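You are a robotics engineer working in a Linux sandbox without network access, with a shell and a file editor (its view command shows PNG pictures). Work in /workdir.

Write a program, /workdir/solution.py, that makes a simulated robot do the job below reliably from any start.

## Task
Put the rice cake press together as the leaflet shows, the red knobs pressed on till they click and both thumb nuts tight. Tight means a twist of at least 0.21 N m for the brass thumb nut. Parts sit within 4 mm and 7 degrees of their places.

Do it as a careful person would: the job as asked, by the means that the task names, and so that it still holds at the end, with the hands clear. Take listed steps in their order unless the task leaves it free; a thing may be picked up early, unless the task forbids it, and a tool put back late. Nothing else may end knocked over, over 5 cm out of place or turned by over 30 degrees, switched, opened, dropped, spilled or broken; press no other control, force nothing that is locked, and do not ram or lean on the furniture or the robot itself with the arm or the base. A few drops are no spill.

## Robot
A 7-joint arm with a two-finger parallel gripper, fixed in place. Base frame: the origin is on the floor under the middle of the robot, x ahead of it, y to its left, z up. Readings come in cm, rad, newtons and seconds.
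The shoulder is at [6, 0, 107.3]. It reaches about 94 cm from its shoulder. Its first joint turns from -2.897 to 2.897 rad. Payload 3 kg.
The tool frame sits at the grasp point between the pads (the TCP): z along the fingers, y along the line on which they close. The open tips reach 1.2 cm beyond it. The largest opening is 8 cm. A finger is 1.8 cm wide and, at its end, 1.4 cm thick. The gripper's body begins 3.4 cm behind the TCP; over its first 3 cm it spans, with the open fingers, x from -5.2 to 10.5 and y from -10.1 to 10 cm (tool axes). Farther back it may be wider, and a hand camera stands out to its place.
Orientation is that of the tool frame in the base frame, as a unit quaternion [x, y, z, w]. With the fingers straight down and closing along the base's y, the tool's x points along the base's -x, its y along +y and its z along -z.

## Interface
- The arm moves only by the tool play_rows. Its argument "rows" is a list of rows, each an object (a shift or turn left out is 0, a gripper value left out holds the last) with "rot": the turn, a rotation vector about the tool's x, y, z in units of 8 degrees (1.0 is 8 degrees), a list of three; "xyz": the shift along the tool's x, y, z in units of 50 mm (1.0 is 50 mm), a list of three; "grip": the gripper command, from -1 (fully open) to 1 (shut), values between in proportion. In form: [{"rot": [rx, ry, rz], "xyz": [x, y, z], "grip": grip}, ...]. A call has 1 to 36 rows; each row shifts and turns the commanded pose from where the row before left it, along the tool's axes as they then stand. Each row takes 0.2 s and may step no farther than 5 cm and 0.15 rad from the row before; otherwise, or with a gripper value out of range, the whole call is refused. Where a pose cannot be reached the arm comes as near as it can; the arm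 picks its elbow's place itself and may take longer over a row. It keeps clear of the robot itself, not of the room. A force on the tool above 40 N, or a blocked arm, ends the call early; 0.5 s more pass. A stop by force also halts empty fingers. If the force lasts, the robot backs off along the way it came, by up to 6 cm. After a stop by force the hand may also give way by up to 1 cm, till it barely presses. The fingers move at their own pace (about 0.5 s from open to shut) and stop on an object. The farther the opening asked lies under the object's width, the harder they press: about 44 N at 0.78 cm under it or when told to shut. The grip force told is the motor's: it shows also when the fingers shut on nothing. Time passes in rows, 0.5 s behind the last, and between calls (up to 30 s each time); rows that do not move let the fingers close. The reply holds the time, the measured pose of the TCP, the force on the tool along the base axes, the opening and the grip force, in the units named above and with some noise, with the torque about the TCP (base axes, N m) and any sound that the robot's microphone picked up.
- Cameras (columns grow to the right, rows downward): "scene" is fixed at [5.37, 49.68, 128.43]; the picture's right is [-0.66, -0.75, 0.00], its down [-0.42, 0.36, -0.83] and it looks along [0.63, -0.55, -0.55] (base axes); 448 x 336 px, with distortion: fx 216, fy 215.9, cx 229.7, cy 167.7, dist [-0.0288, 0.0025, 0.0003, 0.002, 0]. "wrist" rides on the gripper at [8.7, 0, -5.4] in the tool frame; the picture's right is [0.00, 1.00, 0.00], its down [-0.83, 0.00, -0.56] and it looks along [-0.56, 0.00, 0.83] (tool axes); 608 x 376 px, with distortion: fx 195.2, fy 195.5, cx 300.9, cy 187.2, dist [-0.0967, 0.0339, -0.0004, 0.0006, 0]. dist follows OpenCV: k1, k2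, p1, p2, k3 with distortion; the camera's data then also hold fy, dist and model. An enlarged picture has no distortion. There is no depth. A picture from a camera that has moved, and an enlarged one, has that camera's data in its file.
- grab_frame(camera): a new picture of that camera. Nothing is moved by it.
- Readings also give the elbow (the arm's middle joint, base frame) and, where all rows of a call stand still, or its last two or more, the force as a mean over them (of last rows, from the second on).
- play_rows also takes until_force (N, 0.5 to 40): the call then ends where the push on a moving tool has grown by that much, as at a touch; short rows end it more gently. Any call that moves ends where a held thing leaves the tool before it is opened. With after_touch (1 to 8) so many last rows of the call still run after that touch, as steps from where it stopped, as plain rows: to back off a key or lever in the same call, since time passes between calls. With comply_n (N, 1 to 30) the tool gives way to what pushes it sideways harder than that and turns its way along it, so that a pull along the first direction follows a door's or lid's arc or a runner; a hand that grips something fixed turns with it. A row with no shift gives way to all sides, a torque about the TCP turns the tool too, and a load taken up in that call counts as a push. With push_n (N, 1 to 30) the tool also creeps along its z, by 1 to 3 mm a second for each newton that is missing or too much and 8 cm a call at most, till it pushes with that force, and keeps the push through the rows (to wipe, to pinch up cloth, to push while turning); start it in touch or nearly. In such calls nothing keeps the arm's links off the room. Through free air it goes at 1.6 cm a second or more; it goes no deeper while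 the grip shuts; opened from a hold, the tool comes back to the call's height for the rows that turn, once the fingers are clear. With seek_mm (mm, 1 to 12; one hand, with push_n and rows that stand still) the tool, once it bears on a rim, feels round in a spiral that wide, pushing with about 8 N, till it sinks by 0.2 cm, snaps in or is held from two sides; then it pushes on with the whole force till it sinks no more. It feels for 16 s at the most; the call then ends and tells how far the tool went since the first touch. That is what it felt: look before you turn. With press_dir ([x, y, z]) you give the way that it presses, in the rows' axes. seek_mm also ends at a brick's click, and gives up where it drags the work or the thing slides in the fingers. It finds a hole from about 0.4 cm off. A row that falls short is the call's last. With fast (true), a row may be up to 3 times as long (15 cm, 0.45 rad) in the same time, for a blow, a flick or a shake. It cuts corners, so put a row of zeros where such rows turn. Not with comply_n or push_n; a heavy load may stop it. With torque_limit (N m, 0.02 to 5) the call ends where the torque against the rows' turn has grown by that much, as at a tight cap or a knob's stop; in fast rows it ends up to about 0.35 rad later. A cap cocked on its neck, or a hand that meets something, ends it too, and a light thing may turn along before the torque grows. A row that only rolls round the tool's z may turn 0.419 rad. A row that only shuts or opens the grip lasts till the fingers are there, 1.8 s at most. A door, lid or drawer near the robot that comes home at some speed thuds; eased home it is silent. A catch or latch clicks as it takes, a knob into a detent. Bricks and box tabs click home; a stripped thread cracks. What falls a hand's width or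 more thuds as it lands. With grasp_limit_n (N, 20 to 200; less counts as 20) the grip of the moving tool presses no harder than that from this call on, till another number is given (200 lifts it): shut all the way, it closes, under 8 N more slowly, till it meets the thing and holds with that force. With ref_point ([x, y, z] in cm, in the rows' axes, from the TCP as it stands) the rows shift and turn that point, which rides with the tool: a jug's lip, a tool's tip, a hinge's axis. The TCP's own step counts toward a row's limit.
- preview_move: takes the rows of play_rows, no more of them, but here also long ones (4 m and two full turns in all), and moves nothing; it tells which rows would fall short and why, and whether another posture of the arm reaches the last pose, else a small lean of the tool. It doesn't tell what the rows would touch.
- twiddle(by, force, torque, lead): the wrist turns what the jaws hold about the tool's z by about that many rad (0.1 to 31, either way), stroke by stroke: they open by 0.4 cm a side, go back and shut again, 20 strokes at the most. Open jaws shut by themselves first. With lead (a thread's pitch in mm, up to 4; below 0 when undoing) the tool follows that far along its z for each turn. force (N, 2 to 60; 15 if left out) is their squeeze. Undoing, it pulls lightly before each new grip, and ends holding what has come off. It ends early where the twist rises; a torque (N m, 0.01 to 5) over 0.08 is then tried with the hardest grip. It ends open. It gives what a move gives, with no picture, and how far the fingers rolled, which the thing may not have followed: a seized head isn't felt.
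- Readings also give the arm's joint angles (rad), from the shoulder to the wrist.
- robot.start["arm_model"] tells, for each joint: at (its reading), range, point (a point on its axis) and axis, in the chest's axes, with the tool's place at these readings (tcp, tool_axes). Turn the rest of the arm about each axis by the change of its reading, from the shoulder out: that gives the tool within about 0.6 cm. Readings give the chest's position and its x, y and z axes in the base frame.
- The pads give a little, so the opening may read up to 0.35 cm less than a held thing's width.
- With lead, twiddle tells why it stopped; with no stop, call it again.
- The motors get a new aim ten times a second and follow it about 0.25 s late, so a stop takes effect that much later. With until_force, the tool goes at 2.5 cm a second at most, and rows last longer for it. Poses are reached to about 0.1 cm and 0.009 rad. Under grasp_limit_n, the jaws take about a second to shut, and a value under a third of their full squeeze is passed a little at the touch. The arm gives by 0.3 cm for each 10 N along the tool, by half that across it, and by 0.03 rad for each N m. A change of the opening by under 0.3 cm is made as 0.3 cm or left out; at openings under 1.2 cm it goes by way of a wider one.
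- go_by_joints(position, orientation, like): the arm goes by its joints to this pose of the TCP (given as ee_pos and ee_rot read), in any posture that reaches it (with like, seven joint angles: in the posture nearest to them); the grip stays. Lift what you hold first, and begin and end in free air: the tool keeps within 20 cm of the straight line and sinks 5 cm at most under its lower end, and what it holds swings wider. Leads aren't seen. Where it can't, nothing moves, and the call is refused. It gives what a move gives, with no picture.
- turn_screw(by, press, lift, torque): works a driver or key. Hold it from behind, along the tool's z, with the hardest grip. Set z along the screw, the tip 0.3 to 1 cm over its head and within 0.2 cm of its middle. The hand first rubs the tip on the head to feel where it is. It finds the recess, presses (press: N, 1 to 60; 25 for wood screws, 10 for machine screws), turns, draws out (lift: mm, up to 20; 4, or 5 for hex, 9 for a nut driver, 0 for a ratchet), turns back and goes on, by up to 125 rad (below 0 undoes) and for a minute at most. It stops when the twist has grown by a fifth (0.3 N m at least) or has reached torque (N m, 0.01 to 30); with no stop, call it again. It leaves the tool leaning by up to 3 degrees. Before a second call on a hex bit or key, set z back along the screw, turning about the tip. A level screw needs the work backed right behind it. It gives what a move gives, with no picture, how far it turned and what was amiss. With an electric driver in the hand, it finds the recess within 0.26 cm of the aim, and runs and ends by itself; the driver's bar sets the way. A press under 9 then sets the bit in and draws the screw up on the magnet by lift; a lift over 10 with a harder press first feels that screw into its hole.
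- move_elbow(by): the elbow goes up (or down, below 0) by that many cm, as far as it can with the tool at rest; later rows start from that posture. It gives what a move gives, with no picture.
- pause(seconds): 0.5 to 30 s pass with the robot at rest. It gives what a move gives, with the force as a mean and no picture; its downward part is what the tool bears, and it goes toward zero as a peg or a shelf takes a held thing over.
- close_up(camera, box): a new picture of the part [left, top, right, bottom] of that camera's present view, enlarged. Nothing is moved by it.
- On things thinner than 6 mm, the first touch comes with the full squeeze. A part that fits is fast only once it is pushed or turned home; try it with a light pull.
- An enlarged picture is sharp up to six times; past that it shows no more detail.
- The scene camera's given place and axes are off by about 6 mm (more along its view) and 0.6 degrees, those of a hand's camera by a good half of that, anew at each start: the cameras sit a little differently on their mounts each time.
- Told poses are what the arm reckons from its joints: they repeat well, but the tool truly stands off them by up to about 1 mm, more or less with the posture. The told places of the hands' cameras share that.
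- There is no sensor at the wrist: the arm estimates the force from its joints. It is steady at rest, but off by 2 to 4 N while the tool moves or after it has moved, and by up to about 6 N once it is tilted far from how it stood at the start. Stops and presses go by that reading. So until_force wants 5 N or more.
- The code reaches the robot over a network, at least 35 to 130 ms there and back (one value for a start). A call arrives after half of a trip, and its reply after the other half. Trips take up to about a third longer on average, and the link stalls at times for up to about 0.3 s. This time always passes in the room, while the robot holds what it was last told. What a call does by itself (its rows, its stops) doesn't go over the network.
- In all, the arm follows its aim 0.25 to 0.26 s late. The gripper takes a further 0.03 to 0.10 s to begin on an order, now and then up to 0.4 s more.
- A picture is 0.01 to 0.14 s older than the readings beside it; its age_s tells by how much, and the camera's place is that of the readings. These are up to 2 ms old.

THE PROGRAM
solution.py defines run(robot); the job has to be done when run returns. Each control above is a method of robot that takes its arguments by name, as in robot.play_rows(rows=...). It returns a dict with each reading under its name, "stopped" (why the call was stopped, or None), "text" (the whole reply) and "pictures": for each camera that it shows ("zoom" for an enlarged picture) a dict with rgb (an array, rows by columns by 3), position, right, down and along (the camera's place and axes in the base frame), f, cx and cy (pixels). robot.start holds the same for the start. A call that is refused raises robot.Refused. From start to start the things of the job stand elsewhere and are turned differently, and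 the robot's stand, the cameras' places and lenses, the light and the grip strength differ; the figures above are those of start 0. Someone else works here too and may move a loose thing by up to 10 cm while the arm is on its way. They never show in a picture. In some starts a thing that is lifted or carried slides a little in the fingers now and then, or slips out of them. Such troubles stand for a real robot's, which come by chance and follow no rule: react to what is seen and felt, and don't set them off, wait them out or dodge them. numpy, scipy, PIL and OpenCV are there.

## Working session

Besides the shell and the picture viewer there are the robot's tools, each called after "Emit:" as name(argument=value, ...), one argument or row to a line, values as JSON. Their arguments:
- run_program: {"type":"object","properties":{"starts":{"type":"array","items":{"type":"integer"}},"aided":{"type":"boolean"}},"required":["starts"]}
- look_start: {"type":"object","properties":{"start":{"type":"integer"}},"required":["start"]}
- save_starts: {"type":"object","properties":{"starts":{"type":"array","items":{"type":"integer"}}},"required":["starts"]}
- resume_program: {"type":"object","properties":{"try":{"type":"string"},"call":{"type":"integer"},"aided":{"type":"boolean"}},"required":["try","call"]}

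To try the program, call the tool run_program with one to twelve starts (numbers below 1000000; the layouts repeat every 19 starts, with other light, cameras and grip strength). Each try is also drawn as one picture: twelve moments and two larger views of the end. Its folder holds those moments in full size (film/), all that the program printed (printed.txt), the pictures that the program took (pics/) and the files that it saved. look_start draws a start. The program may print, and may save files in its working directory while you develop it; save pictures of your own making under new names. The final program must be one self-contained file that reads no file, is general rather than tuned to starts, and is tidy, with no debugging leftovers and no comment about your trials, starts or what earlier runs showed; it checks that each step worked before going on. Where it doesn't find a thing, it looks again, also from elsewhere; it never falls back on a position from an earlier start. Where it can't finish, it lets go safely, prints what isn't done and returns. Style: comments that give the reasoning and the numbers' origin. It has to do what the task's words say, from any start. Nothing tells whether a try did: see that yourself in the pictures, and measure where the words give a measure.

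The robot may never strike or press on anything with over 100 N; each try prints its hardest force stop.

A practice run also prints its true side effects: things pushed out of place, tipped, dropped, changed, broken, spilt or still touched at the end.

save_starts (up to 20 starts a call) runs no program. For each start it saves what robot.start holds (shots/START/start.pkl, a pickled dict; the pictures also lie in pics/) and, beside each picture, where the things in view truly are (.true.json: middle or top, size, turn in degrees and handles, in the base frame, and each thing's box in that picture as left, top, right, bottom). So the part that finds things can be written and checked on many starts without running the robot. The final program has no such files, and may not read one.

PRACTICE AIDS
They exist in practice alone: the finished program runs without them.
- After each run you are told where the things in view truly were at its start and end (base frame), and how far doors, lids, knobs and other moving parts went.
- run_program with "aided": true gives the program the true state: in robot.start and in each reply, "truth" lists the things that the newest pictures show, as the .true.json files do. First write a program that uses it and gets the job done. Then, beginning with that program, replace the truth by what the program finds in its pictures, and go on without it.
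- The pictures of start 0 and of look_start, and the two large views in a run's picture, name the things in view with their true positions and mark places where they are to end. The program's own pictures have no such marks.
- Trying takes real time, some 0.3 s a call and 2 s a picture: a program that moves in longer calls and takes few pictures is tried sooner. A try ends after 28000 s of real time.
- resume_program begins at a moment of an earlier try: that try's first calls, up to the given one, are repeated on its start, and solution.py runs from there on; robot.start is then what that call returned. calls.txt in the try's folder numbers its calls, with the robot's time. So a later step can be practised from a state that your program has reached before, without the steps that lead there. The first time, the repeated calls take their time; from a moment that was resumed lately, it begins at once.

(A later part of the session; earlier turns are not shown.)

```bash
cd /workdir; ls; wc -l src/*.py dev/*.py; cat dev/tail.py; cat dev/build.py
```

```text
dev
pics
runs
shots
solution.py
src
src_bak1
src_bak2
src_bak3
start0
states
v
   142 src/10_head.py
   176 src/20_view.py
   198 src/40_fit.py
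   134 src/45_find.py
   183 src/50_room.py
    82 src/55_grasps.py
   207 src/60_arm.py
   226 src/70_scout.py
   360 src/80_job.py
    54 dev/base.py
     9 dev/build.py
    24 dev/e1.py
    29 dev/exp_settle.py
    31 dev/exp_survey.py
     8 dev/ext.py
    61 dev/geo.py
    34 dev/geo2.py
    22 dev/geo3.py
    31 dev/lib.py
    56 dev/mc.py
    16 dev/mkstate.py
    14 dev/mont.py
    20 dev/montage0.py
    22 dev/ov.py
    41 dev/sim.py
     8 dev/t1.py
    13 dev/t10.py
    20 dev/t11.py
    24 dev/t12.py
    17 dev/t13.py
    13 dev/t14.py
    21 dev/t2.py
     6 dev/t3.py
     6 dev/t3b.py
    13 dev/t4.py
    20 dev/t5.py
    14 dev/t6.py
    10 dev/t7.py
    23 dev/t8.py
    19 dev/t9.py
    84 dev/tail.py
    11 dev/truth.py
  2502 total


# ================================================================ development only
import pickle, time, os, sys, traceback, json
np.set_printoptions(suppress=True, linewidth=250, precision=2)
DEV = dict(calls=0, t=0.0, n=0, f=None)

def log(*a):
    if DEV['f'] is None: DEV['f'] = open('log.txt', 'w')
    print('%4d %5.0f' % (DEV['calls'], DEV['t']), *a, file=DEV['f'], flush=True)

def log_reply(r):
    DEV['t'] = r['t']
    extra = {k: v for k, v in r.items() if k not in ('stopped', 'text', 't', 'ee_pos', 'ee_rot', 'force', 'moment', 'grip_width', 'finger_force', 'joint angles', 'elbow', "joints allow a turn about the tool's z of", 'chest position', 'chest axes', 'pictures', 'arm_model', 'truth', 'mean force')}
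    extra = {k: v for k, v in extra.items() if 'times; it has' not in k and not k.startswith('stopped in')}
    if r['stopped'] or extra: log('   !', (r['stopped'] or '')[:70], r['ee_pos'], r['force'], r['grip_width'], extra)

def tilt_of(p): return float(np.degrees(np.arcsin(p.axis(2) @ heading(p.yaw))))

def slim(v):
    w = View.__new__(View); w.__dict__.update(v.__dict__); w.image = np.clip(v.image * 80, 0, 255).astype(np.uint8); return w.__dict__ | dict(camera=(v.camera.place, v.camera.turn.as_quat()), tool=(v.tool.place, v.tool.turn.as_quat()))

def keep(tag, views):
    os.makedirs('views', exist_ok=True)
    pickle.dump([slim(v) for v in views], open('views/%04d_%s.pkl' % (DEV['calls'], tag.replace(' ', '_')), 'wb'))

_fit = fit
def fit(views, kind, pose, free, *a, **k):
    out = _fit(views, kind, pose, free, *a, **k)
    if len(a) < 2:
        os.makedirs('fits', exist_ok=True); v = views[0]
        im = (v.image * np.array([160, 120, 76]) * .85).clip(0, 255).astype(np.uint8)[..., ::-1].copy()
        for p in Trace(v, kind, out[0]).pixels: cv2.circle(im, (int(round(p[0])), int(round(p[1]))), 1, (255, 0, 255), -1)
        name = 'fits/%04d_%s_%s' % (DEV['calls'], sys._getframe(1).f_code.co_name, kind.replace(' ', ''))
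        cv2.imwrite(name + '.jpg', im)
        pickle.dump((slim(v), kind, (pose.place, pose.turn.as_quat()), (out[0].place, out[0].turn.as_quat()), out[1]), open(name + '.pkl', 'wb'))
    return out

class Counted:
    def __init__(s, r): s.r = r; s.start = r.start
    def __getattr__(s, name):
        f = getattr(s.r, name)
        def g(**k):
            DEV['calls'] += 1
            return f(**k)
        return g

def P(p): return None if p is None else (p.place, p.turn.as_quat())
def UN(p): return None if p is None else Pose(p[0], Rotation.from_quat(p[1]))
def save(job, name):
    r = job.room; os.makedirs('state', exist_ok=True)
    pickle.dump(dict(calls=DEV['calls'], things=[{**t.__dict__, 'pose': P(t.pose)} for t in r.things], leaflets=[(P(p), w) for p, w in [r.leaflet] * (r.leaflet is not None)], clutter=r.clutter, table=r.table,
                     mount=P(job.eye.mount), wood=job.eye.wood, lens=job.eye.lens, bench=P(job.scout.bench)), open('state/%s.pkl' % name, 'wb'))
    log('=====', name)

def load(robot, path):
    d = pickle.load(open(path, 'rb')); DEV['calls'] = d['calls']
    robot.start = dict(robot.start, pictures=dict(wrist=d['lens']))
    job = Job(robot); r = job.room
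    for t in d['things']:
        th = Thing(t['kind'], None); th.__dict__.update(t); th.pose = UN(t['pose']); r.things.append(th)
    r.leaflet = [(UN(p), w) for p, w in d['leaflets']][0]; r.clutter = d['clutter']; r.table = d['table']
    job.eye.mount = UN(d['mount']); job.eye.wood = d['wood']; job.scout.bench = UN(d['bench']); job.scout.base = [t for t in r.things if t.kind == 'base'][0]
    job.scout.explored = True; job.scout.surveys = 1
    return job

def run(robot):
    robot = Counted(robot); t0 = time.time()
    names = [(k, i, x) for k in STEPS for i, x in enumerate(STEPS[k][0])]
    try:
        if RESUME:
            job = load(robot, RESUME); first = os.path.basename(RESUME)[:-4]
            names = names[[k.replace(' ', '') + str(i) for k, i, x in names].index(first):]
        else:
            job = Job(robot); job.insist(job.scout.explore)
        for k, i, x in names:
            save(job, k.replace(' ', '') + str(i))
            if UNTIL == k.replace(' ', '') + str(i): break
            job.step(k, x)
        else:
            log('DONE'); job.arm.rise(8.0, 3.0)
    except Exception as e:
        log(traceback.format_exc()); print('FAILED', repr(e))
    log('real', round(time.time() - t0), 'cpu', round(time.process_time()))
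import glob, sys, re
args = dict(a.split('=') for a in sys.argv[1:] if '=' in a)
src = ''.join(open(f).read() for f in sorted(glob.glob('/workdir/src/*.py')))
if 'final' in sys.argv:
    src = ''.join(l for l in src.splitlines(True) if not l.rstrip().endswith('#dbg'))
else:
    src += open('/workdir/dev/tail.py').read() + '\nRESUME = %r\nUNTIL = %r\n' % (args.get('resume') and '/workdir/runs/%s/state/%s.pkl' % tuple(args['resume'].split(':')), args.get('until'))
    if 'exp' in args: src += open('/workdir/dev/%s.py' % args['exp']).read()
open('/workdir/solution.py', 'w').write(src); compile(src, 'solution.py', 'exec')
```

```bash
cd /workdir; cat src/10_head.py src/60_arm.py src/70_scout.py
```

```text
"""Puts the rice cake press together as its leaflet shows.

Lengths are in cm, angles in degrees unless said otherwise, places in the base frame. The parts'
sizes were measured in enlarged pictures; where the parts lie is always found by looking.
"""
import copy
import itertools

import cv2
import numpy as np
from scipy import ndimage
from scipy.optimize import least_squares
from scipy.spatial import cKDTree
from scipy.spatial.transform import Rotation

X, Y, UP = np.eye(3)
TABLE = 73.0                                # height of the work table's top
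SHOULDER = np.array([6.0, 0.0, 107.3])

# A part's own frame has its origin in the middle of its underside, z up and x along a bar.
POST_X = (-15.2, 15.2)
CUP_X = (-10.2, -3.4, 3.4, 10.2)
# flat parts: length, width, thickness, holes as (place along the bar, radius)
SLABS = {
    "base": (35.0, 8.5, 1.3, []),
    "plate": (33.6, 6.0, 1.0, [(x, 0.465) for x in POST_X] + [(x, 2.447) for x in CUP_X]),
    "press bar": (33.6, 3.2, 1.2, [(x, 0.88) for x in POST_X] + [(x, 0.49) for x in CUP_X]),
    "top bar": (33.6, 2.4, 1.2, [(x, 0.475) for x in POST_X]),
    "holder": (10.0, 4.0, 1.2, []),
}
# round parts: their steps from the foot up, as (radius, height of the step's top)
TURNED = {
    "ring": [(2.39, 2.4)],
    "tamper": [(2.12, 1.6), (0.9, 5.0), (0.4, 7.4)],
    "tube": [(0.8, 10.5)],
    "knob": [(1.09, 1.9)],
    "nut": [(0.8, 0.6), (1.43, 1.6)],
    "post": [(0.4, 16.2)],                  # measured from the base's underside
    "peg": [(0.4, 4.0)],                    # a tube stands on each of the holder's two, 6 cm apart
}
# where each part is taken: the height of the fingertips over its foot
TIPS = {"plate": 0.25, "press bar": 0.25, "top bar": 0.25, "knob": 0.3, "nut": 0.45,
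        "ring": 1.2,                        # the tips stay over the plate, which is 1 cm thick
        "tamper": 3.35,                     # by the shaft, with the pin's tip clear of the palm
        "tube": 9.0}                        # by its very top, since the post will stand out of it
# The leaflet's steps: the part, its places along the base, and the heights of its foot over the
# table at which it meets what it goes onto and at which it is home. At 14 cm a post's thread ends
# in the shoulder of its shank.
STEPS = {
    "plate": ((0.0,), (16.2, 14.0), 1.3),
    "ring": (CUP_X, (2.3,), 1.3),
    "tamper": (CUP_X, (3.7,), 1.3),
    "tube": (POST_X, (16.2, 14.0), 2.3),
    "press bar": ((0.0,), (16.2, 12.8, 8.7), 6.3),
    "knob": (CUP_X, (8.7,), 7.5),
    "top bar": ((0.0,), (16.2, 14.0), 12.8),
    "nut": (POST_X, (16.2,), 14.0),
}


def heading(yaw):
    return np.array([np.cos(np.radians(yaw)), np.sin(np.radians(yaw)), 0.0])


def bearing(vector):
    return float(np.degrees(np.arctan2(vector[1], vector[0])))


def azimuth(p):
    return bearing(p - SHOULDER)


def about_z(yaw):
    return Rotation.from_rotvec(np.multiply.outer(np.radians(yaw), UP))


def wrap(angle, low=-180.0, period=360.0):
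    return (angle - low) % period + low


def at_height(p, z):
    return np.array([p[0], p[1], z], float)


def flat_distance(a, b):
    return float(np.hypot(a[0] - b[0], a[1] - b[1]))


def height_of(kind):
    return SLABS[kind][2] if kind in SLABS else TURNED[kind][-1][1]


def width_of(kind, tips=None):
    """How wide a part is for fingers that reach down to `tips` over its foot."""
    if kind in SLABS:
        return SLABS[kind][1]
    return 2 * max(radius for radius, top in TURNED[kind] if top > (TIPS[kind] if tips is None else tips))


def hand_down(yaw, tilt=0.0):
    """Fingers down. The camera looks toward `yaw`; `tilt` swings the fingertips that way."""
    return about_z(yaw) * Rotation.from_rotvec(np.multiply.outer(np.radians(180.0 - tilt), [0.0, 1.0, 0.0]))


class Pose:
    """A place and a turn."""

    def __init__(self, place=(0.0, 0.0, 0.0), turn=Rotation.identity()):
        self.place = np.array(place, float)
        self.turn = turn

    def __mul__(self, other):
        return Pose(self.apply(other.place), self.turn * other.turn)

    def apply(self, points):
        return np.asarray(points) @ self.turn.as_matrix().T + self.place

    def inv(self):
        return Pose(-self.turn.inv().apply(self.place), self.turn.inv())

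    def shifted(self, by):
        return Pose(self.place + by, self.turn)

    def nudged(self, twist):
        """Shifted and turned in its own axes by six numbers (cm and rad)."""
        return self * Pose(twist[:3], Rotation.from_rotvec(twist[3:]))

    def axis(self, index):
        return self.turn.as_matrix()[:, index]

    @property
    def yaw(self):
        """Read off the y axis, which stays level when the hand tilts."""
        return wrap(bearing(self.axis(1)) - 90.0)

    @property
    def tilt(self):
        return float(np.degrees(np.arcsin(self.axis(2) @ heading(self.yaw))))


def standing(place, yaw=0.0):
    return Pose(place, about_z(yaw))


# ---------------------------------------------------------------- the arm and its camera

class Trouble(Exception):
    """A step did not go as planned; it can be tried again after a new look."""


SHORT = "the arm fell short"


def line(start, goal, step, least=1):
    """Poses on the straight way from one pose to another, a row apart."""
    turn = (start.turn.inv() * goal.turn).as_rotvec()
    count = max(least, int(np.ceil(max(np.linalg.norm(goal.place - start.place) / step, np.linalg.norm(turn) / 0.12))))
    return [Pose(start.place + f * (goal.place - start.place), start.turn * Rotation.from_rotvec(f * turn))
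            for f in np.arange(1, count + 1) / count]


def swing(start, goal):
    """Poses on a way round the shoulder, on which the last joint stays within its range."""
    ends = np.array([[azimuth(p.place), flat_distance(p.place, SHOULDER), p.place[2], twist(p)] for p in (start, goal)])
    leans = [about_z(-p.yaw) * p.turn for p in (start, goal)]
    lean = (leans[0].inv() * leans[1]).as_rotvec()
    change = ends[1] - ends[0]
    length = np.linalg.norm([np.radians(change[0]) * ends[:, 1].max(), change[1], change[2]])
    count = max(1, int(np.ceil(max(length / 3.5, (np.radians(abs(change[0] + change[3])) + np.linalg.norm(lean)) / 0.13))))
    poses = []
    for f in np.arange(count + 1) / count:
        around, out, z, twisted = ends[0] + f * change
        poses.append(Pose(at_height(SHOULDER + out * heading(around), z),
                          about_z(around + twisted) * leans[0] * Rotation.from_rotvec(f * lean)))
    return poses


class Arm:
    """Moves the tool. Each move is reckoned from the pose last read, so no error adds up."""

    def __init__(self, robot, room):
        self.robot, self.room = robot, room
        self.load = None                    # the thing in the fingers
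        self.hold = None                    # its pose in the tool frame
        self.width = 0.0                    # and its width between the pads
        self.heard = ""
        self.stalled = False                # whether the last twiddle ended at a rising twist
        self.read(robot.start)

    def read(self, reply):
        self.reply = reply
        self.pose = Pose(reply["ee_pos"], Rotation.from_quat(reply["ee_rot"]))
        self.opening = float(reply["grip_width"])
        self.heard += f" {reply.get('heard', '')}"
        log_reply(reply)  #dbg
        return reply["stopped"]

    def follow(self, poses, rest=0, opening=None, **options):
        """Goes through the poses, a row each, and rests; returns why it was stopped, or None."""
        way = [self.pose]
        for goal in poses + [poses[-1] if poses else self.pose] * rest:
            way += line(way[-1], goal, 4.8)
        steps = [a.inv() * b for a, b in zip(way, way[1:])]
        rows = [{"xyz": (step.place / 5).tolist(), "rot": (step.turn.as_rotvec(degrees=True) / 8).tolist()} for step in steps]
        if opening is not None:
            rows[0]["grip"] = float(np.clip(1 - opening / 4, -1, 1))
        for first in range(0, len(rows), 36):
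            stopped = self.read(self.robot.play_rows(rows=rows[first:first + 36], **options))
            if stopped:
                return stopped
            if poses and np.linalg.norm(self.pose.place - way[min(first + 36, len(rows))].place) > 0.8:
                return SHORT
        return None

    def grip(self, opening):
        self.follow([], rest=3, opening=opening)

    def holding(self):
        return self.opening > self.width - 0.45

    def check(self, stopped):
        """Raises if the load is gone or a free move was stopped."""
        if self.load is not None and not self.holding():
            raise Trouble(f"the {self.load.kind} slipped out")
        if stopped:
            raise Trouble(f"a move was stopped: {stopped}")

    def move(self, goal, step=3.0, rest=0, **options):
        self.check(self.follow(line(self.pose, goal, step), rest, **options))

    def rise(self, by, step=1.0):
        self.move(self.pose.shifted(by * UP), step)

    def push(self, force, rows, **options):
        """Presses straight down with this force for so many rows."""
        self.follow([], rest=rows, push_n=force, press_dir=self.pose.turn.inv().apply(-UP).tolist(), **options)
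        self.check(None)

    def twiddle(self, **options):
        self.stalled = bool(self.read(self.robot.twiddle(**options)))

    def back_out(self):
        """Goes slowly straight up, off whatever the hand or its load is on or next to."""
        for _ in range(10):
            self.follow(line(self.pose, within_reach(self.pose.shifted(2.0 * UP)), 0.4))
            if self.gaps([self.pose])[0] > 0.5:
                break

    def gaps(self, poses, opening=None):
        """The room left round the hand, its fingers and its load at these poses."""
        boxes = finger_boxes(self.opening if opening is None else opening)
        if self.load is not None:
            points = self.hold.apply(SHELLS[self.load.kind])
            boxes.append((points.min(0), points.max(0)))
        room = self.room.without([self.load])
        return np.minimum(room.gaps(poses, HAND), room.gaps(poses, boxes, arm=False))

    def route(self, goal, opening):
        """Up, across and down, no higher than it takes to pass everything by 1.5 cm.

        Keeping low spares a part a long fall if it slips.
        """
        way = swing(self.pose, goal)
        # Where the way begins or ends close to something, it need not keep farther off than that.
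        spare = np.clip(self.gaps([self.pose, goal], opening).min() - 0.1, 0.3, 1.5) if len(way) < 4 else 1.5
        floor = min(self.pose.place[2], goal.place[2])
        while True:
            across = [within_reach(Pose(at_height(p.place, max(p.place[2], floor)), p.turn)) for p in way]
            easy = floor > TABLE + 25 or max(abs(wrist_roll(pose)) for pose in across) < 45
            if floor > LEAFLET_TOP + 12 or easy and self.gaps(across, opening).min() > spare:
                break
            floor += 1.5
        ends = [line(a, b, 3.0) if np.linalg.norm(a.place - b.place) > 0.01 else []
                for a, b in ((self.pose, across[0]), (across[-1], goal))]
        log("travel", goal.place, round(twist(goal)), "floor", round(floor, 1))  #dbg
        # A row of rest at each corner keeps the arm from cutting it.
        return ends[0] + ends[0][-1:] + across[1:] + across[-1:] * bool(ends[1]) + ends[1]

    def travel(self, goal, rest=0, opening=None):
        for _ in range(3):
            stopped = self.follow(self.route(goal, max(self.opening, opening or 0.0)), rest, opening)
            if stopped != SHORT:
                break
            log("SHORT", self.reply["text"].replace("\n", " | "))  #dbg
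            self.read(self.robot.move_elbow(by=20.0))       # a joint is at its end if the elbow has swung out
        self.check(stopped)

    def settle(self, goal, probes=((0.0, 0.0, 0.0),), within=0.03):
        """Creeps to a pose until the `probes` (tool frame) lie `within` their places, seen from above.

        The joints stick and then jump by some 0.5 mm, so this takes a few tries.
        """
        for attempt in range(12):
            miss = np.linalg.norm((self.pose.apply(probes) - goal.apply(probes))[:, :2], axis=1).max()
            if miss < within * (1 + attempt / 10) and abs(self.pose.place[2] - goal.place[2]) < 0.12:
                break
            share = 1.0 if miss > 0.15 else 0.6
            step = self.pose.inv() * goal
            self.move(self.pose.nudged(share * np.append(step.place, step.turn.as_rotvec())), rest=1)
        log("settled", attempt, round(miss, 3))  #dbg

    def lower(self, z, step=0.1, force=7.0):
        """Goes straight down until the TCP is at `z` or meets something; returns what is left of the way."""
        if self.pose.place[2] > z:
            self.follow(line(self.pose, Pose(at_height(self.pose.place, z), self.pose.turn), step), until_force=force)
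            self.check(None)
        return self.pose.place[2] - z


class Eye:
    """The hand camera. The arm has to be at rest for a picture, which is up to 0.14 s old."""

    # as told: it looks at the fingers at 34.2 degrees
    TOLD = Pose([8.66, 0.0, -5.37], Rotation.from_euler("zy", [90.0, -34.2], degrees=True))

    def __init__(self, robot, arm):
        self.robot, self.arm = robot, arm
        self.lens = robot.start["pictures"]["wrist"]
        self.mount = self.TOLD
        self.wood = wood_colour(self.lens["rgb"])

    def view(self, picture):
        # The picture gives the hand's turn more finely than the readings do.
        tool = Pose(self.arm.pose.place, (told_pose(picture) * self.TOLD.inv()).turn)
        return View(picture, tool * self.mount, self.wood, tool)

    def part(self, box):
        return self.view(self.robot.close_up(camera="wrist", box=[float(b) for b in box])["pictures"]["zoom"])

    def between(self):
        """An enlarged picture of what is between and under the fingers."""
        return self.part([140, 60, 464, 345] if self.arm.opening > 4.5 else [190, 60, 414, 345])

    def whole(self):
        return self.view(self.robot.grab_frame(camera="wrist")["pictures"]["wrist"])

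    def on(self, points, margin=1.0):
        """An enlarged picture that holds these points with a margin, as far as the camera sees them."""
        lens = View(self.lens, self.arm.pose * self.mount, self.wood)
        points = (np.reshape(points, (-1, 1, 3)) + margin * np.vstack([np.eye(3), -np.eye(3)])).reshape(-1, 3)
        size = np.array(lens.image.shape[1::-1], float)
        pixels = np.clip(lens.project(points), 0, size)
        half = size / 2 * np.clip((np.ptp(pixels, axis=0) / size).max(), 1 / 6, 0.75)
        middle = np.clip((pixels.min(0) + pixels.max(0)) / 2, half, size - half)
        return self.part([*(middle - half), *(middle + half)])

    def above(self, place, turn, height):
        """The tool's pose that puts the camera `height` over a place."""
        return Pose(place + height * UP - turn.apply(self.mount.place), turn)


# ---------------------------------------------------------------- keeping track of the table

class Scout:
    """Finds the parts, and finds them again when they have been moved."""

    def __init__(self, robot, arm, eye, room):
        self.robot, self.arm, self.eye, self.room = robot, arm, eye, room
        self.base = None
        self.explored = False
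        self.surveys = 0
        self.bench = None                   # where the plate lay at first, with y away from the robot

    def find_plate(self):
        """Looks for the green plate in the first pictures, then in a sweep round the robot."""
        def views():
            yield self.eye.view(self.robot.start["pictures"]["wrist"])
            scene = self.robot.start["pictures"]["scene"]
            yield View(scene, told_pose(scene), wood_colour(scene["rgb"]))
            for around in (20, -30, 70, -80, 120):
                self.arm.travel(Pose(at_height(SHOULDER + 50 * heading(around), 108), hand_down(around, -5)), rest=2)
                yield self.eye.whole()

        for view in views():
            guesses = slab_guesses(Plan([view], SHOULDER, TABLE + 1, 95, 0.3), "plate")
            if guesses:
                place = guesses[0].place
                return standing(place, wrap(guesses[0].yaw, azimuth(place) - 180, 180))
        raise Trouble("the green plate is nowhere to be seen")

    def overview(self):
        """Pictures of the whole bench from 42 cm up, over the leaflet's top; each time from a little elsewhere."""
        shift = (0.0, 7.0, -7.0)[self.surveys % 3]
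        self.surveys += 1
        turn = hand_down(self.bench.yaw + 180, -24)
        places = [self.bench.apply([x + shift, 5.0 - shift, 0.0]) for x in (-50, -28, -6, 16, 38)]
        if flat_distance(places[-1], self.arm.pose.place) < flat_distance(places[0], self.arm.pose.place):
            places.reverse()
        views = []
        for place in places:
            self.arm.travel(within_reach(self.eye.above(place, turn, 42.0), 2.0), rest=2)
            views.append(self.eye.part([114, 8, 494, 243]))     # all above the fingers, 44 degrees each way
        keep("overview", views)  #dbg
        return views

    def find_slab(self, views, plan, kind, known=()):
        """The pose of a flat part that lies on the table, or None."""
        guesses = [guess for guess in slab_guesses(plan, kind) if depth_in(self.room.table, guess.place) > 0]
        # Edges agree less until the camera is calibrated, and the top bar's are faint.
        least = 0.2 if self.eye.mount is Eye.TOLD or kind == "top bar" else 0.55
        pose = best_fit(views, kind, [*guesses, *known], least)
        return None if pose is None else standing(pose.place, wrap(pose.yaw, self.bench.yaw - 90, 180))

    def map_table(self, views):
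        """Notes the table, the base, the bars and the leaflet."""
        room = self.room
        plan = Plan(views, self.bench.place, TABLE + 1.1, 70, 0.15)
        room.table = find_table(plan)
        poses = {kind: self.find_slab(views, plan, kind) for kind in ("base", "plate", "press bar", "top bar")}
        if poses["base"] is None or poses["plate"] is None:
            raise Trouble("the base and the plate are not both to be seen")
        room.things = [Thing(kind, pose) for kind, pose in poses.items() if pose is not None]
        self.base = room.things[0]
        plan = Plan(views, self.bench.place, TABLE, 75, 0.25)
        room.leaflet, room.clutter = find_leaflet(plan, self.base.pose, room.table), find_clutter(plan)
        log("leaflet", [(self.base.pose.inv().apply(p.place), round(p.yaw - self.base.pose.yaw), round(w)) for p, w in [room.leaflet] * (room.leaflet is not None)])  #dbg

    def calibrate(self, more_views):
        """The camera sits some millimetres off its told place; the parts have less than one of play."""
        plate = self.room.loose("plate")[0]
        views = []
        # Turning the hand all round shows the camera's shift; two heights and tilts tell its lean
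        # from that, and both ends of the plate its turn about the fingers.
        for x, twisted, tilt, height in ((13, 165, -10, 20), (-13, 120, -25, 30), (13, 70, 0, 24),
                                         (-13, 20, 5, 20), (13, -30, -25, 30), (-13, -75, -10, 24)):
            place = plate.pose.apply([x, 0.0, 1.0])
            self.arm.travel(self.clear_of_all(self.eye.above(place, hand_down(azimuth(place) + twisted, tilt), height)),
                            rest=2)
            views.append(self.eye.part([152, 0, 456, 188]))
        keep("cal", views)  #dbg
        mount, pose, support = calibrate(views, self.eye.mount, plate.pose)
        log("mount", (self.eye.TOLD.inv() * mount).place * 10, (self.eye.TOLD.inv() * mount).turn.as_rotvec() * 1e3, support)  #dbg
        if support < 0.6:
            raise Trouble("the pictures of the plate do not agree")
        self.eye.mount, plate.pose = mount, pose
        for view in more_views:
            view.camera = view.tool * mount

    def explore(self):
        self.bench = self.find_plate()
        views = self.overview()
        self.map_table(views)
        self.calibrate(views)
        self.map_table(views)
        self.notice(views, 45.0)
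        self.explored = True
        log("found", [(t.kind, round(t.score, 2)) for t in self.room.things])  #dbg

    def survey(self):
        """Looks over the whole bench again."""
        room = self.room
        views = self.overview()
        plan = Plan(views, self.bench.place, TABLE + 1.1, 70, 0.15)
        for kind in ("base", "plate", "press bar", "top bar"):
            known = next((thing for thing in room.things if thing.kind == kind), None)
            if known is not None and known.fitted and kind != "base":
                continue
            pose = self.find_slab(views, plan, kind, [known.pose] if kind == "base" else [])
            if pose is None:
                continue
            if kind == "base":
                if flat_distance(pose.place, known.pose.place) > 0.3:
                    self.move_press(pose)
            elif known is None:
                room.things.append(Thing(kind, pose))
            else:
                known.pose = pose
        self.notice(views, 45.0)

    def clear_of_all(self, pose, away=UP):
        """The pose, raised and drawn in until the hand is within reach and 2 cm from everything."""
        while self.arm.gaps([within_reach(pose, 1.0)])[0] < 2.0:
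            pose = pose.shifted(away)
        return within_reach(pose, 1.0)

    def notice(self, views, half, middle=None):
        """Brings the loose round parts up to date with what these views show."""
        room = self.room
        for kind, (count, _, _) in ROUND.items():
            if sum(thing.kind == kind and thing.fitted for thing in room.things) == count:
                continue
            foot = TABLE + SLABS["holder"][2] * (kind == "tube")
            sights = []
            for view in views:
                def possible(top):
                    return depth_in(room.table, top) > -3 and not room.hides(top, view.place)

                sights += [(flat_distance(place, view.place) / (view.place[2] - foot), Thing(kind, standing(place), score))
                           for place, score in find_round(view, kind, foot, view.place if middle is None else middle, half, possible)]
            seen = []
            for _, thing in sorted(sights, key=lambda sight: sight[0]):         # the steepest view places it best
                if all(flat_distance(thing.pose.place, other.pose.place) > 2.0 for other in seen):
                    seen.append(thing)
            log("seen", kind, [(self.bench.inv().apply(t.pose.place)[:2].round(), round(t.score, 2)) for t in seen])  #dbg
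            self.merge(kind, seen, views)
        # The holder is known by the two tubes on its pegs.
        for a, b in itertools.combinations([thing.pose.place for thing in room.loose("tube")], 2):
            if abs(flat_distance(a, b) - 6.0) < 0.7:
                room.things = room.without(room.loose("holder")).things
                room.things.append(Thing("holder", standing(at_height((a + b) / 2, TABLE), bearing(b - a))))

    def merge(self, kind, seen, views):
        """Takes in new sightings. If the parts then are too many, those that these views miss have gone."""
        room = self.room
        unseen = [thing for thing in room.loose(kind) if thing is not self.arm.load]
        for new in seen:
            old = min(unseen, key=lambda thing: flat_distance(thing.pose.place, new.pose.place), default=None)
            if old is not None and flat_distance(old.pose.place, new.pose.place) < 2.0:
                old.pose, old.score = standing(at_height(new.pose.place, old.pose.place[2])), new.score
                unseen.remove(old)
            else:
                room.things.append(new)

        extra = sum(thing.kind == kind for thing in room.things) - ROUND[kind][0]
        missed = [thing for thing in unseen if any(view.shows(thing.pose.place) for view in views)]
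        for thing in sorted(missed, key=lambda thing: thing.score)[:max(extra, 0)]:
            room.things.remove(thing)

    def locate(self, thing, grasp):
        """Looks at a loose part and its surroundings from over its grasp, and measures where it is."""
        kind, top = thing.kind, thing.pose.place + height_of(thing.kind) * UP
        if kind in SLABS:                   # a bar has to lie along the picture's long side
            pose = self.eye.above(top, hand_down(wrap(thing.pose.yaw + 90, azimuth(top) - 90, 180), -20), 28.0)
        else:
            pose = Pose(top + 18.0 * UP, hand_down(grasp.yaw, np.clip(grasp.tilt, -22, 0)))
        self.arm.travel(self.clear_of_all(pose), rest=2, opening=8.0)
        view = self.eye.on(thing.points(), 11.0)
        keep("locate " + kind, [view])  #dbg
        self.notice([view], 16.0, top)
        if kind in SLABS:
            pose = self.find_slab([view], Plan([view], top, TABLE + 1.1, 30, 0.12), kind)
            if pose is None:
                raise Trouble(f"the {kind} is not where it was")
            thing.pose = pose
        if thing not in self.room.things:
            raise Trouble(f"the {kind} is not where it was")
        pose, support = fit([view], kind, thing.pose, (0, 1, 5) if kind in SLABS else (0, 1), shifts_in(X, Y, 0.6, 0.05))
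        log("located", kind, pose.place, round(pose.yaw, 2), round(support, 2))  #dbg
        if support < (0.3 if kind == "top bar" else 0.45):
            self.room.things.remove(thing)
            raise Trouble(f"the {kind} is not where it was")
        thing.pose = pose

    def measure(self, feature, pose, turn, aside=np.zeros(3)):
        """Looks down on a feature of the press; returns where it is."""
        height = {"cup": 1.0, "pin": 7.4}.get(feature) or height_of(feature)
        top = pose.place + height * UP
        # The picture ends 10 degrees behind the fingers' direction, so a hand that leans forward stands back.
        hand = Pose(top, turn)
        sight = UP - np.tan(np.radians(max(hand.tilt + 3.0, 0.0))) * heading(hand.yaw)
        self.arm.travel(self.clear_of_all(self.eye.above(top + aside + 12.0 * sight, turn, 0.0), sight), rest=2)
        view = self.eye.on(top, 3.2 if feature in ("cup", "ring") else 1.5)
        found, support = fit([view], feature, pose, (0, 1), shifts_in(X, Y, 0.7, 0.04))
        log("measured", feature, found.place, (found.place - pose.place)[:2], round(support, 2), "from", (view.place - top).round(1))  #dbg
        if support < 0.45:
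            raise Trouble(f"a {feature} of the press is not where it was")
        return found

    def measure_posts(self, turn):
        """Places the base by the tips of its posts. The look goes past the side of a bar in the hand."""
        base = self.base
        ends = sorted(POST_X, key=lambda x: flat_distance(base.pose.apply([x, 0, 0]), self.arm.pose.place))
        tips = {x: self.measure("post", base.pose * Pose([x, 0, 0]), turn, -8.0 * base.pose.axis(1)).place for x in ends}
        left, right = (tips[x] for x in POST_X)
        log("posts apart", round(flat_distance(left, right), 3))  #dbg
        if abs(flat_distance(left, right) - 2 * POST_X[1]) > 0.15:
            raise Trouble("the posts' places do not agree")
        self.move_press(standing((left + right) / 2, bearing(right - left)))

    def move_press(self, pose):
        """Notes a new pose of the base and of all that is fitted to it."""
        change = pose * self.base.pose.inv()
        for thing in self.room.things:
            if thing.fitted:
                thing.pose = change * thing.pose
```

```bash
cd /workdir; cat src/80_job.py
```

```text
# ---------------------------------------------------------------- handling parts

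class Hands:
    """Takes parts up and sets them down."""

    def __init__(self, arm, eye, scout):
        self.arm, self.eye, self.scout, self.room = arm, eye, scout, arm.room
        self.sight = None                   # where in the tool frame the camera last saw the load

    def take(self, thing, choose):
        """Looks at a loose part and picks it up by the grasp that `choose` gives for what is seen."""
        arm, kind = self.arm, thing.kind
        self.scout.locate(thing, choose())
        grasp = choose()
        if grasp is None:
            raise Trouble(f"the hand has no room at the {kind}")
        log("grasp", kind, round(twist(grasp)), round(grasp.tilt), round(span(grasp), 1))  #dbg
        thing.pose = standing(thing.pose.place, grasp.yaw)      # it looks the same from there
        # With the tips just over the part, a last look tells whether it is still there.
        tips = grasp.place[2] - tips_under(grasp.tilt) - thing.pose.place[2]
        width, opening = width_of(kind, tips), gape(kind)
        if kind in SLABS:                   # each finger halves the gap to the next bar
            opening = width + np.clip(self.room.without([thing]).gaps([grasp], finger_boxes(width), arm=False)[0], 0.25, 0.8)
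        arm.travel(grasp.shifted((height_of(kind) - tips + 0.5) * UP), rest=2, opening=opening)
        pose, support = fit([self.eye.between()], kind, thing.pose, (0, 1), shifts_in(X, Y, 0.5, 0.05))
        log("last look", (thing.pose.inv() * pose).place, round(support, 2))  #dbg
        if support < 0.3 or flat_distance(pose.place, thing.pose.place) > 0.3:
            raise Trouble(f"the {kind} has moved")
        arm.settle(Pose(at_height(grasp.place, arm.pose.place[2]), grasp.turn), within=0.08)
        if arm.lower(grasp.place[2], 0.3, 8.0) > 0.25:
            raise Trouble(f"the fingers met something on the way to the {kind}")
        arm.settle(grasp, within=0.06)
        arm.grip(0.0)
        log("gripped", kind, arm.opening, arm.reply["finger_force"])  #dbg
        if not -0.4 < arm.opening - width < 0.3:
            raise Trouble(f"the fingers did not close on the {kind}")
        # The pads have centred the part and turned it parallel to themselves.
        hold = arm.pose.inv() * thing.pose
        arm.load, arm.width = thing, width
        arm.hold = Pose(hold.place * [1, 0, 1], Rotation.from_rotvec(hold.turn.as_rotvec() * Y))
        self.sight = self.see_load(arm.hold)
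        arm.rise(4.0 if kind == "tube" else 1.5)                # off its peg, or off the table

    def see_load(self, hold):
        """The pose in the tool frame at which the camera sees the part in the fingers."""
        kind = self.arm.load.kind
        view = self.eye.between()
        expected = view.tool * hold
        free = (0, 1, 2) if kind == "knob" else (0, 1, 2, 4)    # a knob's outline hardly shows its lean
        pose, support = fit([view], kind, expected, free, shifts_in(expected.axis(0), expected.axis(2), 0.8, 0.05))
        change = expected.inv() * pose  #dbg
        log("hold", kind, change.place, change.turn.as_rotvec(degrees=True)[1].round(1), round(support, 2), self.arm.opening)  #dbg
        return view.tool.inv() * pose

    def check_hold(self):
        """Sees whether the part has slid in the fingers, and allows for it."""
        arm = self.arm
        sight = self.see_load(self.sight)
        # Its distance from the camera is the least sure, so only a shift across the picture counts.
        eye = self.eye.mount.place
        points = edges_of(arm.load.kind, self.sight.inv().apply(eye))[:, 0]
        rays = [pose.apply(points) - eye for pose in (self.sight, sight)]
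        shift = np.mean(np.linalg.norm(np.cross(*rays), axis=1) / np.linalg.norm(rays[0], axis=1))
        log("shift", round(shift, 2), "SLID" * int(shift > 0.12))  #dbg
        if shift > 0.12:
            arm.hold, self.sight = sight * self.sight.inv() * arm.hold, sight

    def set_aside(self, later):
        """Stands the part in the hand on a free spot, where the hand also has room in the room `later`."""
        arm, thing = self.arm, self.arm.load
        room, kind = self.room.without([thing]), thing.kind
        self.check_hold()
        others = cKDTree(np.vstack([room.points(), later.points()])[:, :2])
        spots = [self.scout.bench.apply([x, y, 0.0]) for x in range(-51, 52, 3) for y in range(-18, 28, 3)]
        spots = [spot for spot in spots if 40 < flat_distance(spot, SHOULDER) < 75 and depth_in(room.table, spot) > 6
                 and others.query(spot[:2])[0] > 5.5 and room.leaflet_gap(spot) > 8]
        spots.sort(key=lambda spot: flat_distance(spot, arm.pose.place) - 6 * min(others.query(spot[:2])[0], 12.0))
        for spot in [thing.pose] if kind in SLABS else map(standing, spots):    # a bar goes back where it lay
            tool, mark = best_pose(room, kind, spot, arm.hold, twist(arm.pose))
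            if mark > 0 and (kind in SLABS or all(best_pose(r, kind, spot, hold_for(kind, 0))[1] > 1 for r in (room, later))):
                break
        else:
            raise Trouble("there is no free spot on the table")
        arm.travel(tool.shifted(1.0 * UP))
        left = arm.lower(tool.place[2] - 0.1)
        log("aside", kind, spot.place, round(left, 2))  #dbg
        thing.pose = standing(at_height((arm.pose * arm.hold).place, TABLE), tool.yaw)
        self.let_go()
        self.withdraw(kind)

    def let_go(self):
        kind, self.arm.load = self.arm.load.kind, None
        self.arm.grip(gape(kind))

    def withdraw(self, kind):
        self.arm.rise(max(height_of(kind) - TIPS[kind] + 0.8, 2.0), 0.6)


# ---------------------------------------------------------------- the job

# what a round part goes onto, and the height of that thing's foot over the table
TARGETS = {"ring": ("cup", 1.3), "tamper": ("ring", 1.3), "tube": ("post", 0.0), "knob": ("pin", 1.3),
           "nut": ("post", 0.0)}
SEATED = {"tamper": "stem", "nut": "wheel"}     # parts that look different on their seats
LEAD = 1.25                                 # mm, the pitch of the posts' M8 thread
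TIGHT = 0.32                                # N m: the 0.21 asked for and the 0.1 that a reading may be off


class Job:
    def __init__(self, robot):
        self.robot = robot
        self.room = Room()
        self.arm = Arm(robot, self.room)
        self.eye = Eye(robot, self.arm)
        self.scout = Scout(robot, self.arm, self.eye, self.room)
        self.hands = Hands(self.arm, self.eye, self.scout)

    def seat(self, kind, x):
        return self.scout.base.pose * Pose([x, 0.0, STEPS[kind][2]])

    def room_for(self, kind):
        """The room with the press built up to this kind of part, and without the loose parts."""
        room = self.room.without([thing for thing in self.room.things if thing.kind in STEPS])
        for other in list(STEPS)[:list(STEPS).index(kind) + 1]:
            room.things += [Thing(other, self.seat(other, x)) for x in STEPS[other][0]]
        return room

    # ------------------------------------------------------------ getting hold of the next part

    def move_aside(self, thing):
        self.hands.take(thing, lambda: any_grasp(self.room, thing, twist(self.arm.pose)))
        self.hands.set_aside(self.room_for(thing.kind))

    def fetch_early(self):
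        """Moves the parts that the growing press would shut in, such as between itself and the leaflet."""
        for thing in [thing for kind in ROUND for thing in self.room.loose(kind)]:
            if thing not in self.room.things or flat_distance(thing.pose.place, self.scout.base.pose.place) > 32:
                continue
            later = self.room_for(thing.kind)
            for bold in (False, True):
                if any_grasp(later, thing, bold=bold) is not None:
                    break
                if any_grasp(self.room, thing, bold=bold) is not None:
                    log("EARLY", thing.kind, thing.pose.place)  #dbg
                    self.move_aside(thing)
                    break

    def in_the_way(self, thing):
        """A loose part that has to go before the hand can get at this one, or None."""
        near = sorted((other for kind in ROUND for other in self.room.loose(kind) if other is not thing),
                      key=lambda other: flat_distance(other.pose.place, thing.pose.place))[:6]
        for count in (1, 2, 3):
            for group in itertools.combinations(near, count):
                if any_grasp(self.room.without(group), thing) is not None:
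                    for other in group:
                        if any_grasp(self.room, other) is not None:
                            return other
        return None

    def fetch(self, kind, x):
        """Picks up a part of this kind so that it can go to its seat, if need be by way of a better spot."""
        room, seat = self.room, self.seat(kind, x)
        for _ in range(5):
            things = sorted(room.loose(kind), key=lambda thing: flat_distance(thing.pose.place, SHOULDER))
            if not things:
                raise Trouble(f"no {kind} is to be seen")
            for thing in things:
                if grasp_for_seat(room, thing, seat) is not None:
                    return self.hands.take(thing, lambda: grasp_for_seat(room, thing, seat, twist(self.arm.pose)))
            movable = itertools.chain((thing for thing in things if kind in ROUND and any_grasp(room, thing) is not None),
                                      filter(None, map(self.in_the_way, things)))
            thing = next(movable, None)
            if thing is None:
                break
            log("ASIDE for", kind, thing.kind, thing.pose.place)  #dbg
            self.move_aside(thing)
        raise Trouble(f"the hand cannot get at any {kind}")

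    # ------------------------------------------------------------ fitting it

    def aim(self, kind, x):
        """Measures the seat of the part in the hand and goes over it; returns the tool's pose with the part home."""
        arm, scout = self.arm, self.scout
        seat = self.seat(kind, x)
        tool, mark = best_pose(self.room.without([arm.load]), kind, lowest(kind, seat), arm.hold, twist(arm.pose))
        if tool is None:
            raise Trouble(f"the seat of the {kind} is out of reach")
        if kind in SLABS:
            scout.measure_posts(tool.turn)
            seat = self.seat(kind, x)
            seat = standing(seat.place, wrap(seat.yaw, tool.yaw - 90, 180))
        else:
            feature, foot = TARGETS[kind]
            found = scout.measure(feature, scout.base.pose * Pose([x, 0.0, foot]), tool.turn)
            seat = standing(at_height(found.place, seat.place[2]), tool.yaw)
        log("aim", kind, round(twist(tool)), round(tool.tilt), round(mark, 2))  #dbg
        _, meets, home = STEPS[kind]
        arm.travel((seat * arm.hold.inv()).shifted((meets[0] - home + 1.5) * UP), rest=2)
        self.hands.check_hold()
        return seat * arm.hold.inv()

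    def slide(self, goal, z):
        """Lowers the part along what it is on until the TCP is at `z`; returns what is left of the way.

        Rubbing can stop the arm too, so it goes on for as long as it gains ground.
        """
        arm = self.arm
        while arm.pose.place[2] - z > 0.1:
            before = arm.pose.place[2]
            arm.follow(line(arm.pose, Pose(at_height(goal.place, z), goal.turn), 0.4), until_force=10.0)
            arm.check(None)
            if before - arm.pose.place[2] < 0.15:
                break
        return arm.pose.place[2] - z

    def thread(self, kind, goal, level):
        """Gets the part in the hand onto what it meets `level` over its seat; returns the goal as it was felt."""
        arm = self.arm
        probes = arm.hold.apply([[x, 0.0, 0.0] for x in (POST_X if kind in SLABS else (0.0,))])
        over, inside = level + (0.35 if kind in SLABS else 0.2), goal.place[2] + level - 0.45
        if arm.pose.place[2] < inside:
            return goal
        self.slide(goal, goal.place[2] + over)
        arm.settle(goal.shifted(over * UP), probes, 0.06 if kind in SLABS else 0.03 if kind == "ring" else 0.045)
        left = arm.lower(inside, 0.07)
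        log("thread", kind, round(level, 1), "left", round(left, 2), "moved", (arm.pose.place - goal.place)[:2] @ about_z(goal.yaw).as_matrix()[:2, :2], arm.reply["force"], arm.reply["moment"])  #dbg
        if left < 0.2:
            return goal
        arm.push(8.0, 3, seek_mm=3.0)
        # The hand gives way to torque while it seeks; it is set straight again about the part.
        part, seat = arm.pose * arm.hold, goal * arm.hold
        log("SOUGHT", kind, (seat.inv() * part).place, (seat.inv() * part).turn.as_rotvec(degrees=True), arm.reply["stopped"])  #dbg
        if part.place[2] - seat.place[2] > level - 0.25:
            raise Trouble(f"the {kind} did not go on")
        goal = goal.shifted(at_height(part.place - seat.place, 0.0))
        arm.move(goal.shifted((part.place[2] - seat.place[2]) * UP), 0.1, rest=1)
        return goal

    def height_over(self, kind, seat):
        """How high over its seat the part under the hand is seen to be, or None if it is not seen."""
        seat = standing(seat.place, self.arm.pose.yaw)
        pose, support = fit([self.eye.between()], SEATED.get(kind, kind), seat, (1, 2),
                            shifts_in(seat.axis(1), UP, 1.2, 0.05))
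        log("after", kind, (seat.inv() * pose).place, round(support, 2))  #dbg
        return pose.place[2] - seat.place[2] if support > 0.3 else None

    def put(self, kind, x):
        """Brings the part in the hand to its seat and lets go; a nut only as far as its thread."""
        arm, thing = self.arm, self.arm.load
        _, meets, home = STEPS[kind]
        goal = self.aim(kind, x)
        for meet in meets:
            goal = self.thread(kind, goal, meet - home)
        seat = goal * arm.hold
        # It goes down as far as the hand has room, and slides what is left.
        stops = [goal.shifted(z * UP) for z in np.arange(0.0, 3.0, 0.2)]
        stop = stops[int(np.argmax(self.room.without([thing]).gaps(stops, HAND) > 0.35))]
        self.slide(goal, stop.place[2] + (1.1 if kind == "nut" else 0.4))
        left = arm.lower(stop.place[2] - 0.05, 0.1)
        log("home", kind, round(stop.place[2] - goal.place[2], 2), round(left, 2), arm.reply["force"])  #dbg
        # A nut's thread takes 0.75 cm over its seat, and a knob's catch 0.15 cm.
        play = 0.35 + {"nut": 0.75, "knob": 0.15}.get(kind, 0.0)
        if left > play:
            raise Trouble(f"the {kind} sticks on its way down")
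        if kind == "knob":
            self.press()
        self.hands.let_go()
        height = self.height_over(kind, seat)
        if height is None or height > play:
            raise Trouble(f"the {kind} is not seen on its seat")
        thing.pose, thing.fitted = seat, True
        if kind != "nut":
            self.hands.withdraw(kind)
        return thing

    def press(self):
        """Presses on the knob, harder step by step, until it clicks."""
        arm = self.arm
        for force in (10.0, 15.0, 20.0, 25.0, 30.0):
            if "snap" not in arm.heard:
                arm.push(force, 8)
                log("press", force, arm.pose.place[2], arm.reply["force"])  #dbg
        arm.push(2.0, 5)

    def twist_of(self, tool):
        """The twist that the nut between the jaws withstands.

        The reading drifts with the joints' angles, so the same turn is made with open jaws first.
        """
        arm = self.arm
        readings = []
        for opening in (gape("nut"), 0.0):
            arm.move(tool, rest=1)
            arm.grip(opening)
            for turn in (0.06, 0.12, 0.18, 0.24):
                arm.move(tool.nudged(np.append(np.zeros(5), turn)), rest=2)
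                readings.append(arm.reply["moment"][2])
        arm.grip(gape("nut"))
        log("twist", readings)  #dbg
        return max(np.subtract(readings[4:], readings[:4]))

    def screw(self, nut):
        """Turns down the nut, which is on its thread, until it is seen on the bar and felt to be tight."""
        arm = self.arm
        for _ in range(8):
            tool = standing(nut.pose.place, arm.pose.yaw) * hold_for("nut", 0).inv()
            if flat_distance(arm.pose.place, tool.place) > 0.5 or arm.pose.place[2] > tool.place[2] + 1.5:
                tool = best_pose(self.room.without([nut]), "nut", nut.pose, hold_for("nut", 0))[0]
                arm.travel(tool.shifted(3.0 * UP), rest=2, opening=gape("nut"))
            height = self.height_over("nut", nut.pose)
            if height is None:
                raise Trouble("the nut is not seen on its post")
            tool = tool.shifted(max(height, 0.0) * UP)
            arm.settle(tool, within=0.05)
            if height < 0.15 and arm.stalled and self.twist_of(tool) > TIGHT:
                return self.hands.withdraw("nut")
            arm.twiddle(by=31.0, force=15.0, torque=0.3, lead=LEAD)
        raise Trouble("the nut does not get tight")

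    # ------------------------------------------------------------ the whole of it

    def recover(self):
        """Gets the hand out and empty, and looks over the table anew."""
        arm = self.arm
        if arm.load is not None and not arm.holding():
            self.room.things.remove(arm.load)
            arm.load = None
        if arm.load is None:
            arm.grip(min(arm.opening + 1.0, 8.0))
        arm.back_out()
        if arm.load is not None:
            self.hands.set_aside(self.room_for(arm.load.kind))
        if self.scout.explored:
            self.scout.survey()

    def insist(self, action):
        """Does something, anew after each trouble."""
        for attempt in range(6):
            try:
                if attempt:
                    self.recover()
                return action()
            except Trouble as trouble:
                print(f"{trouble}; trying again")
                log("TROUBLE", trouble, self.arm.pose.place, self.arm.opening)  #dbg
                last = trouble
        raise last

    def fit_part(self, kind, x):
        self.fetch_early()
        self.fetch(kind, x)
        self.arm.heard = ""
        return self.put(kind, x)

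    def step(self, kind, x):
        thing = self.insist(lambda: self.fit_part(kind, x))
        if kind == "nut":
            self.insist(lambda: self.screw(thing))
```

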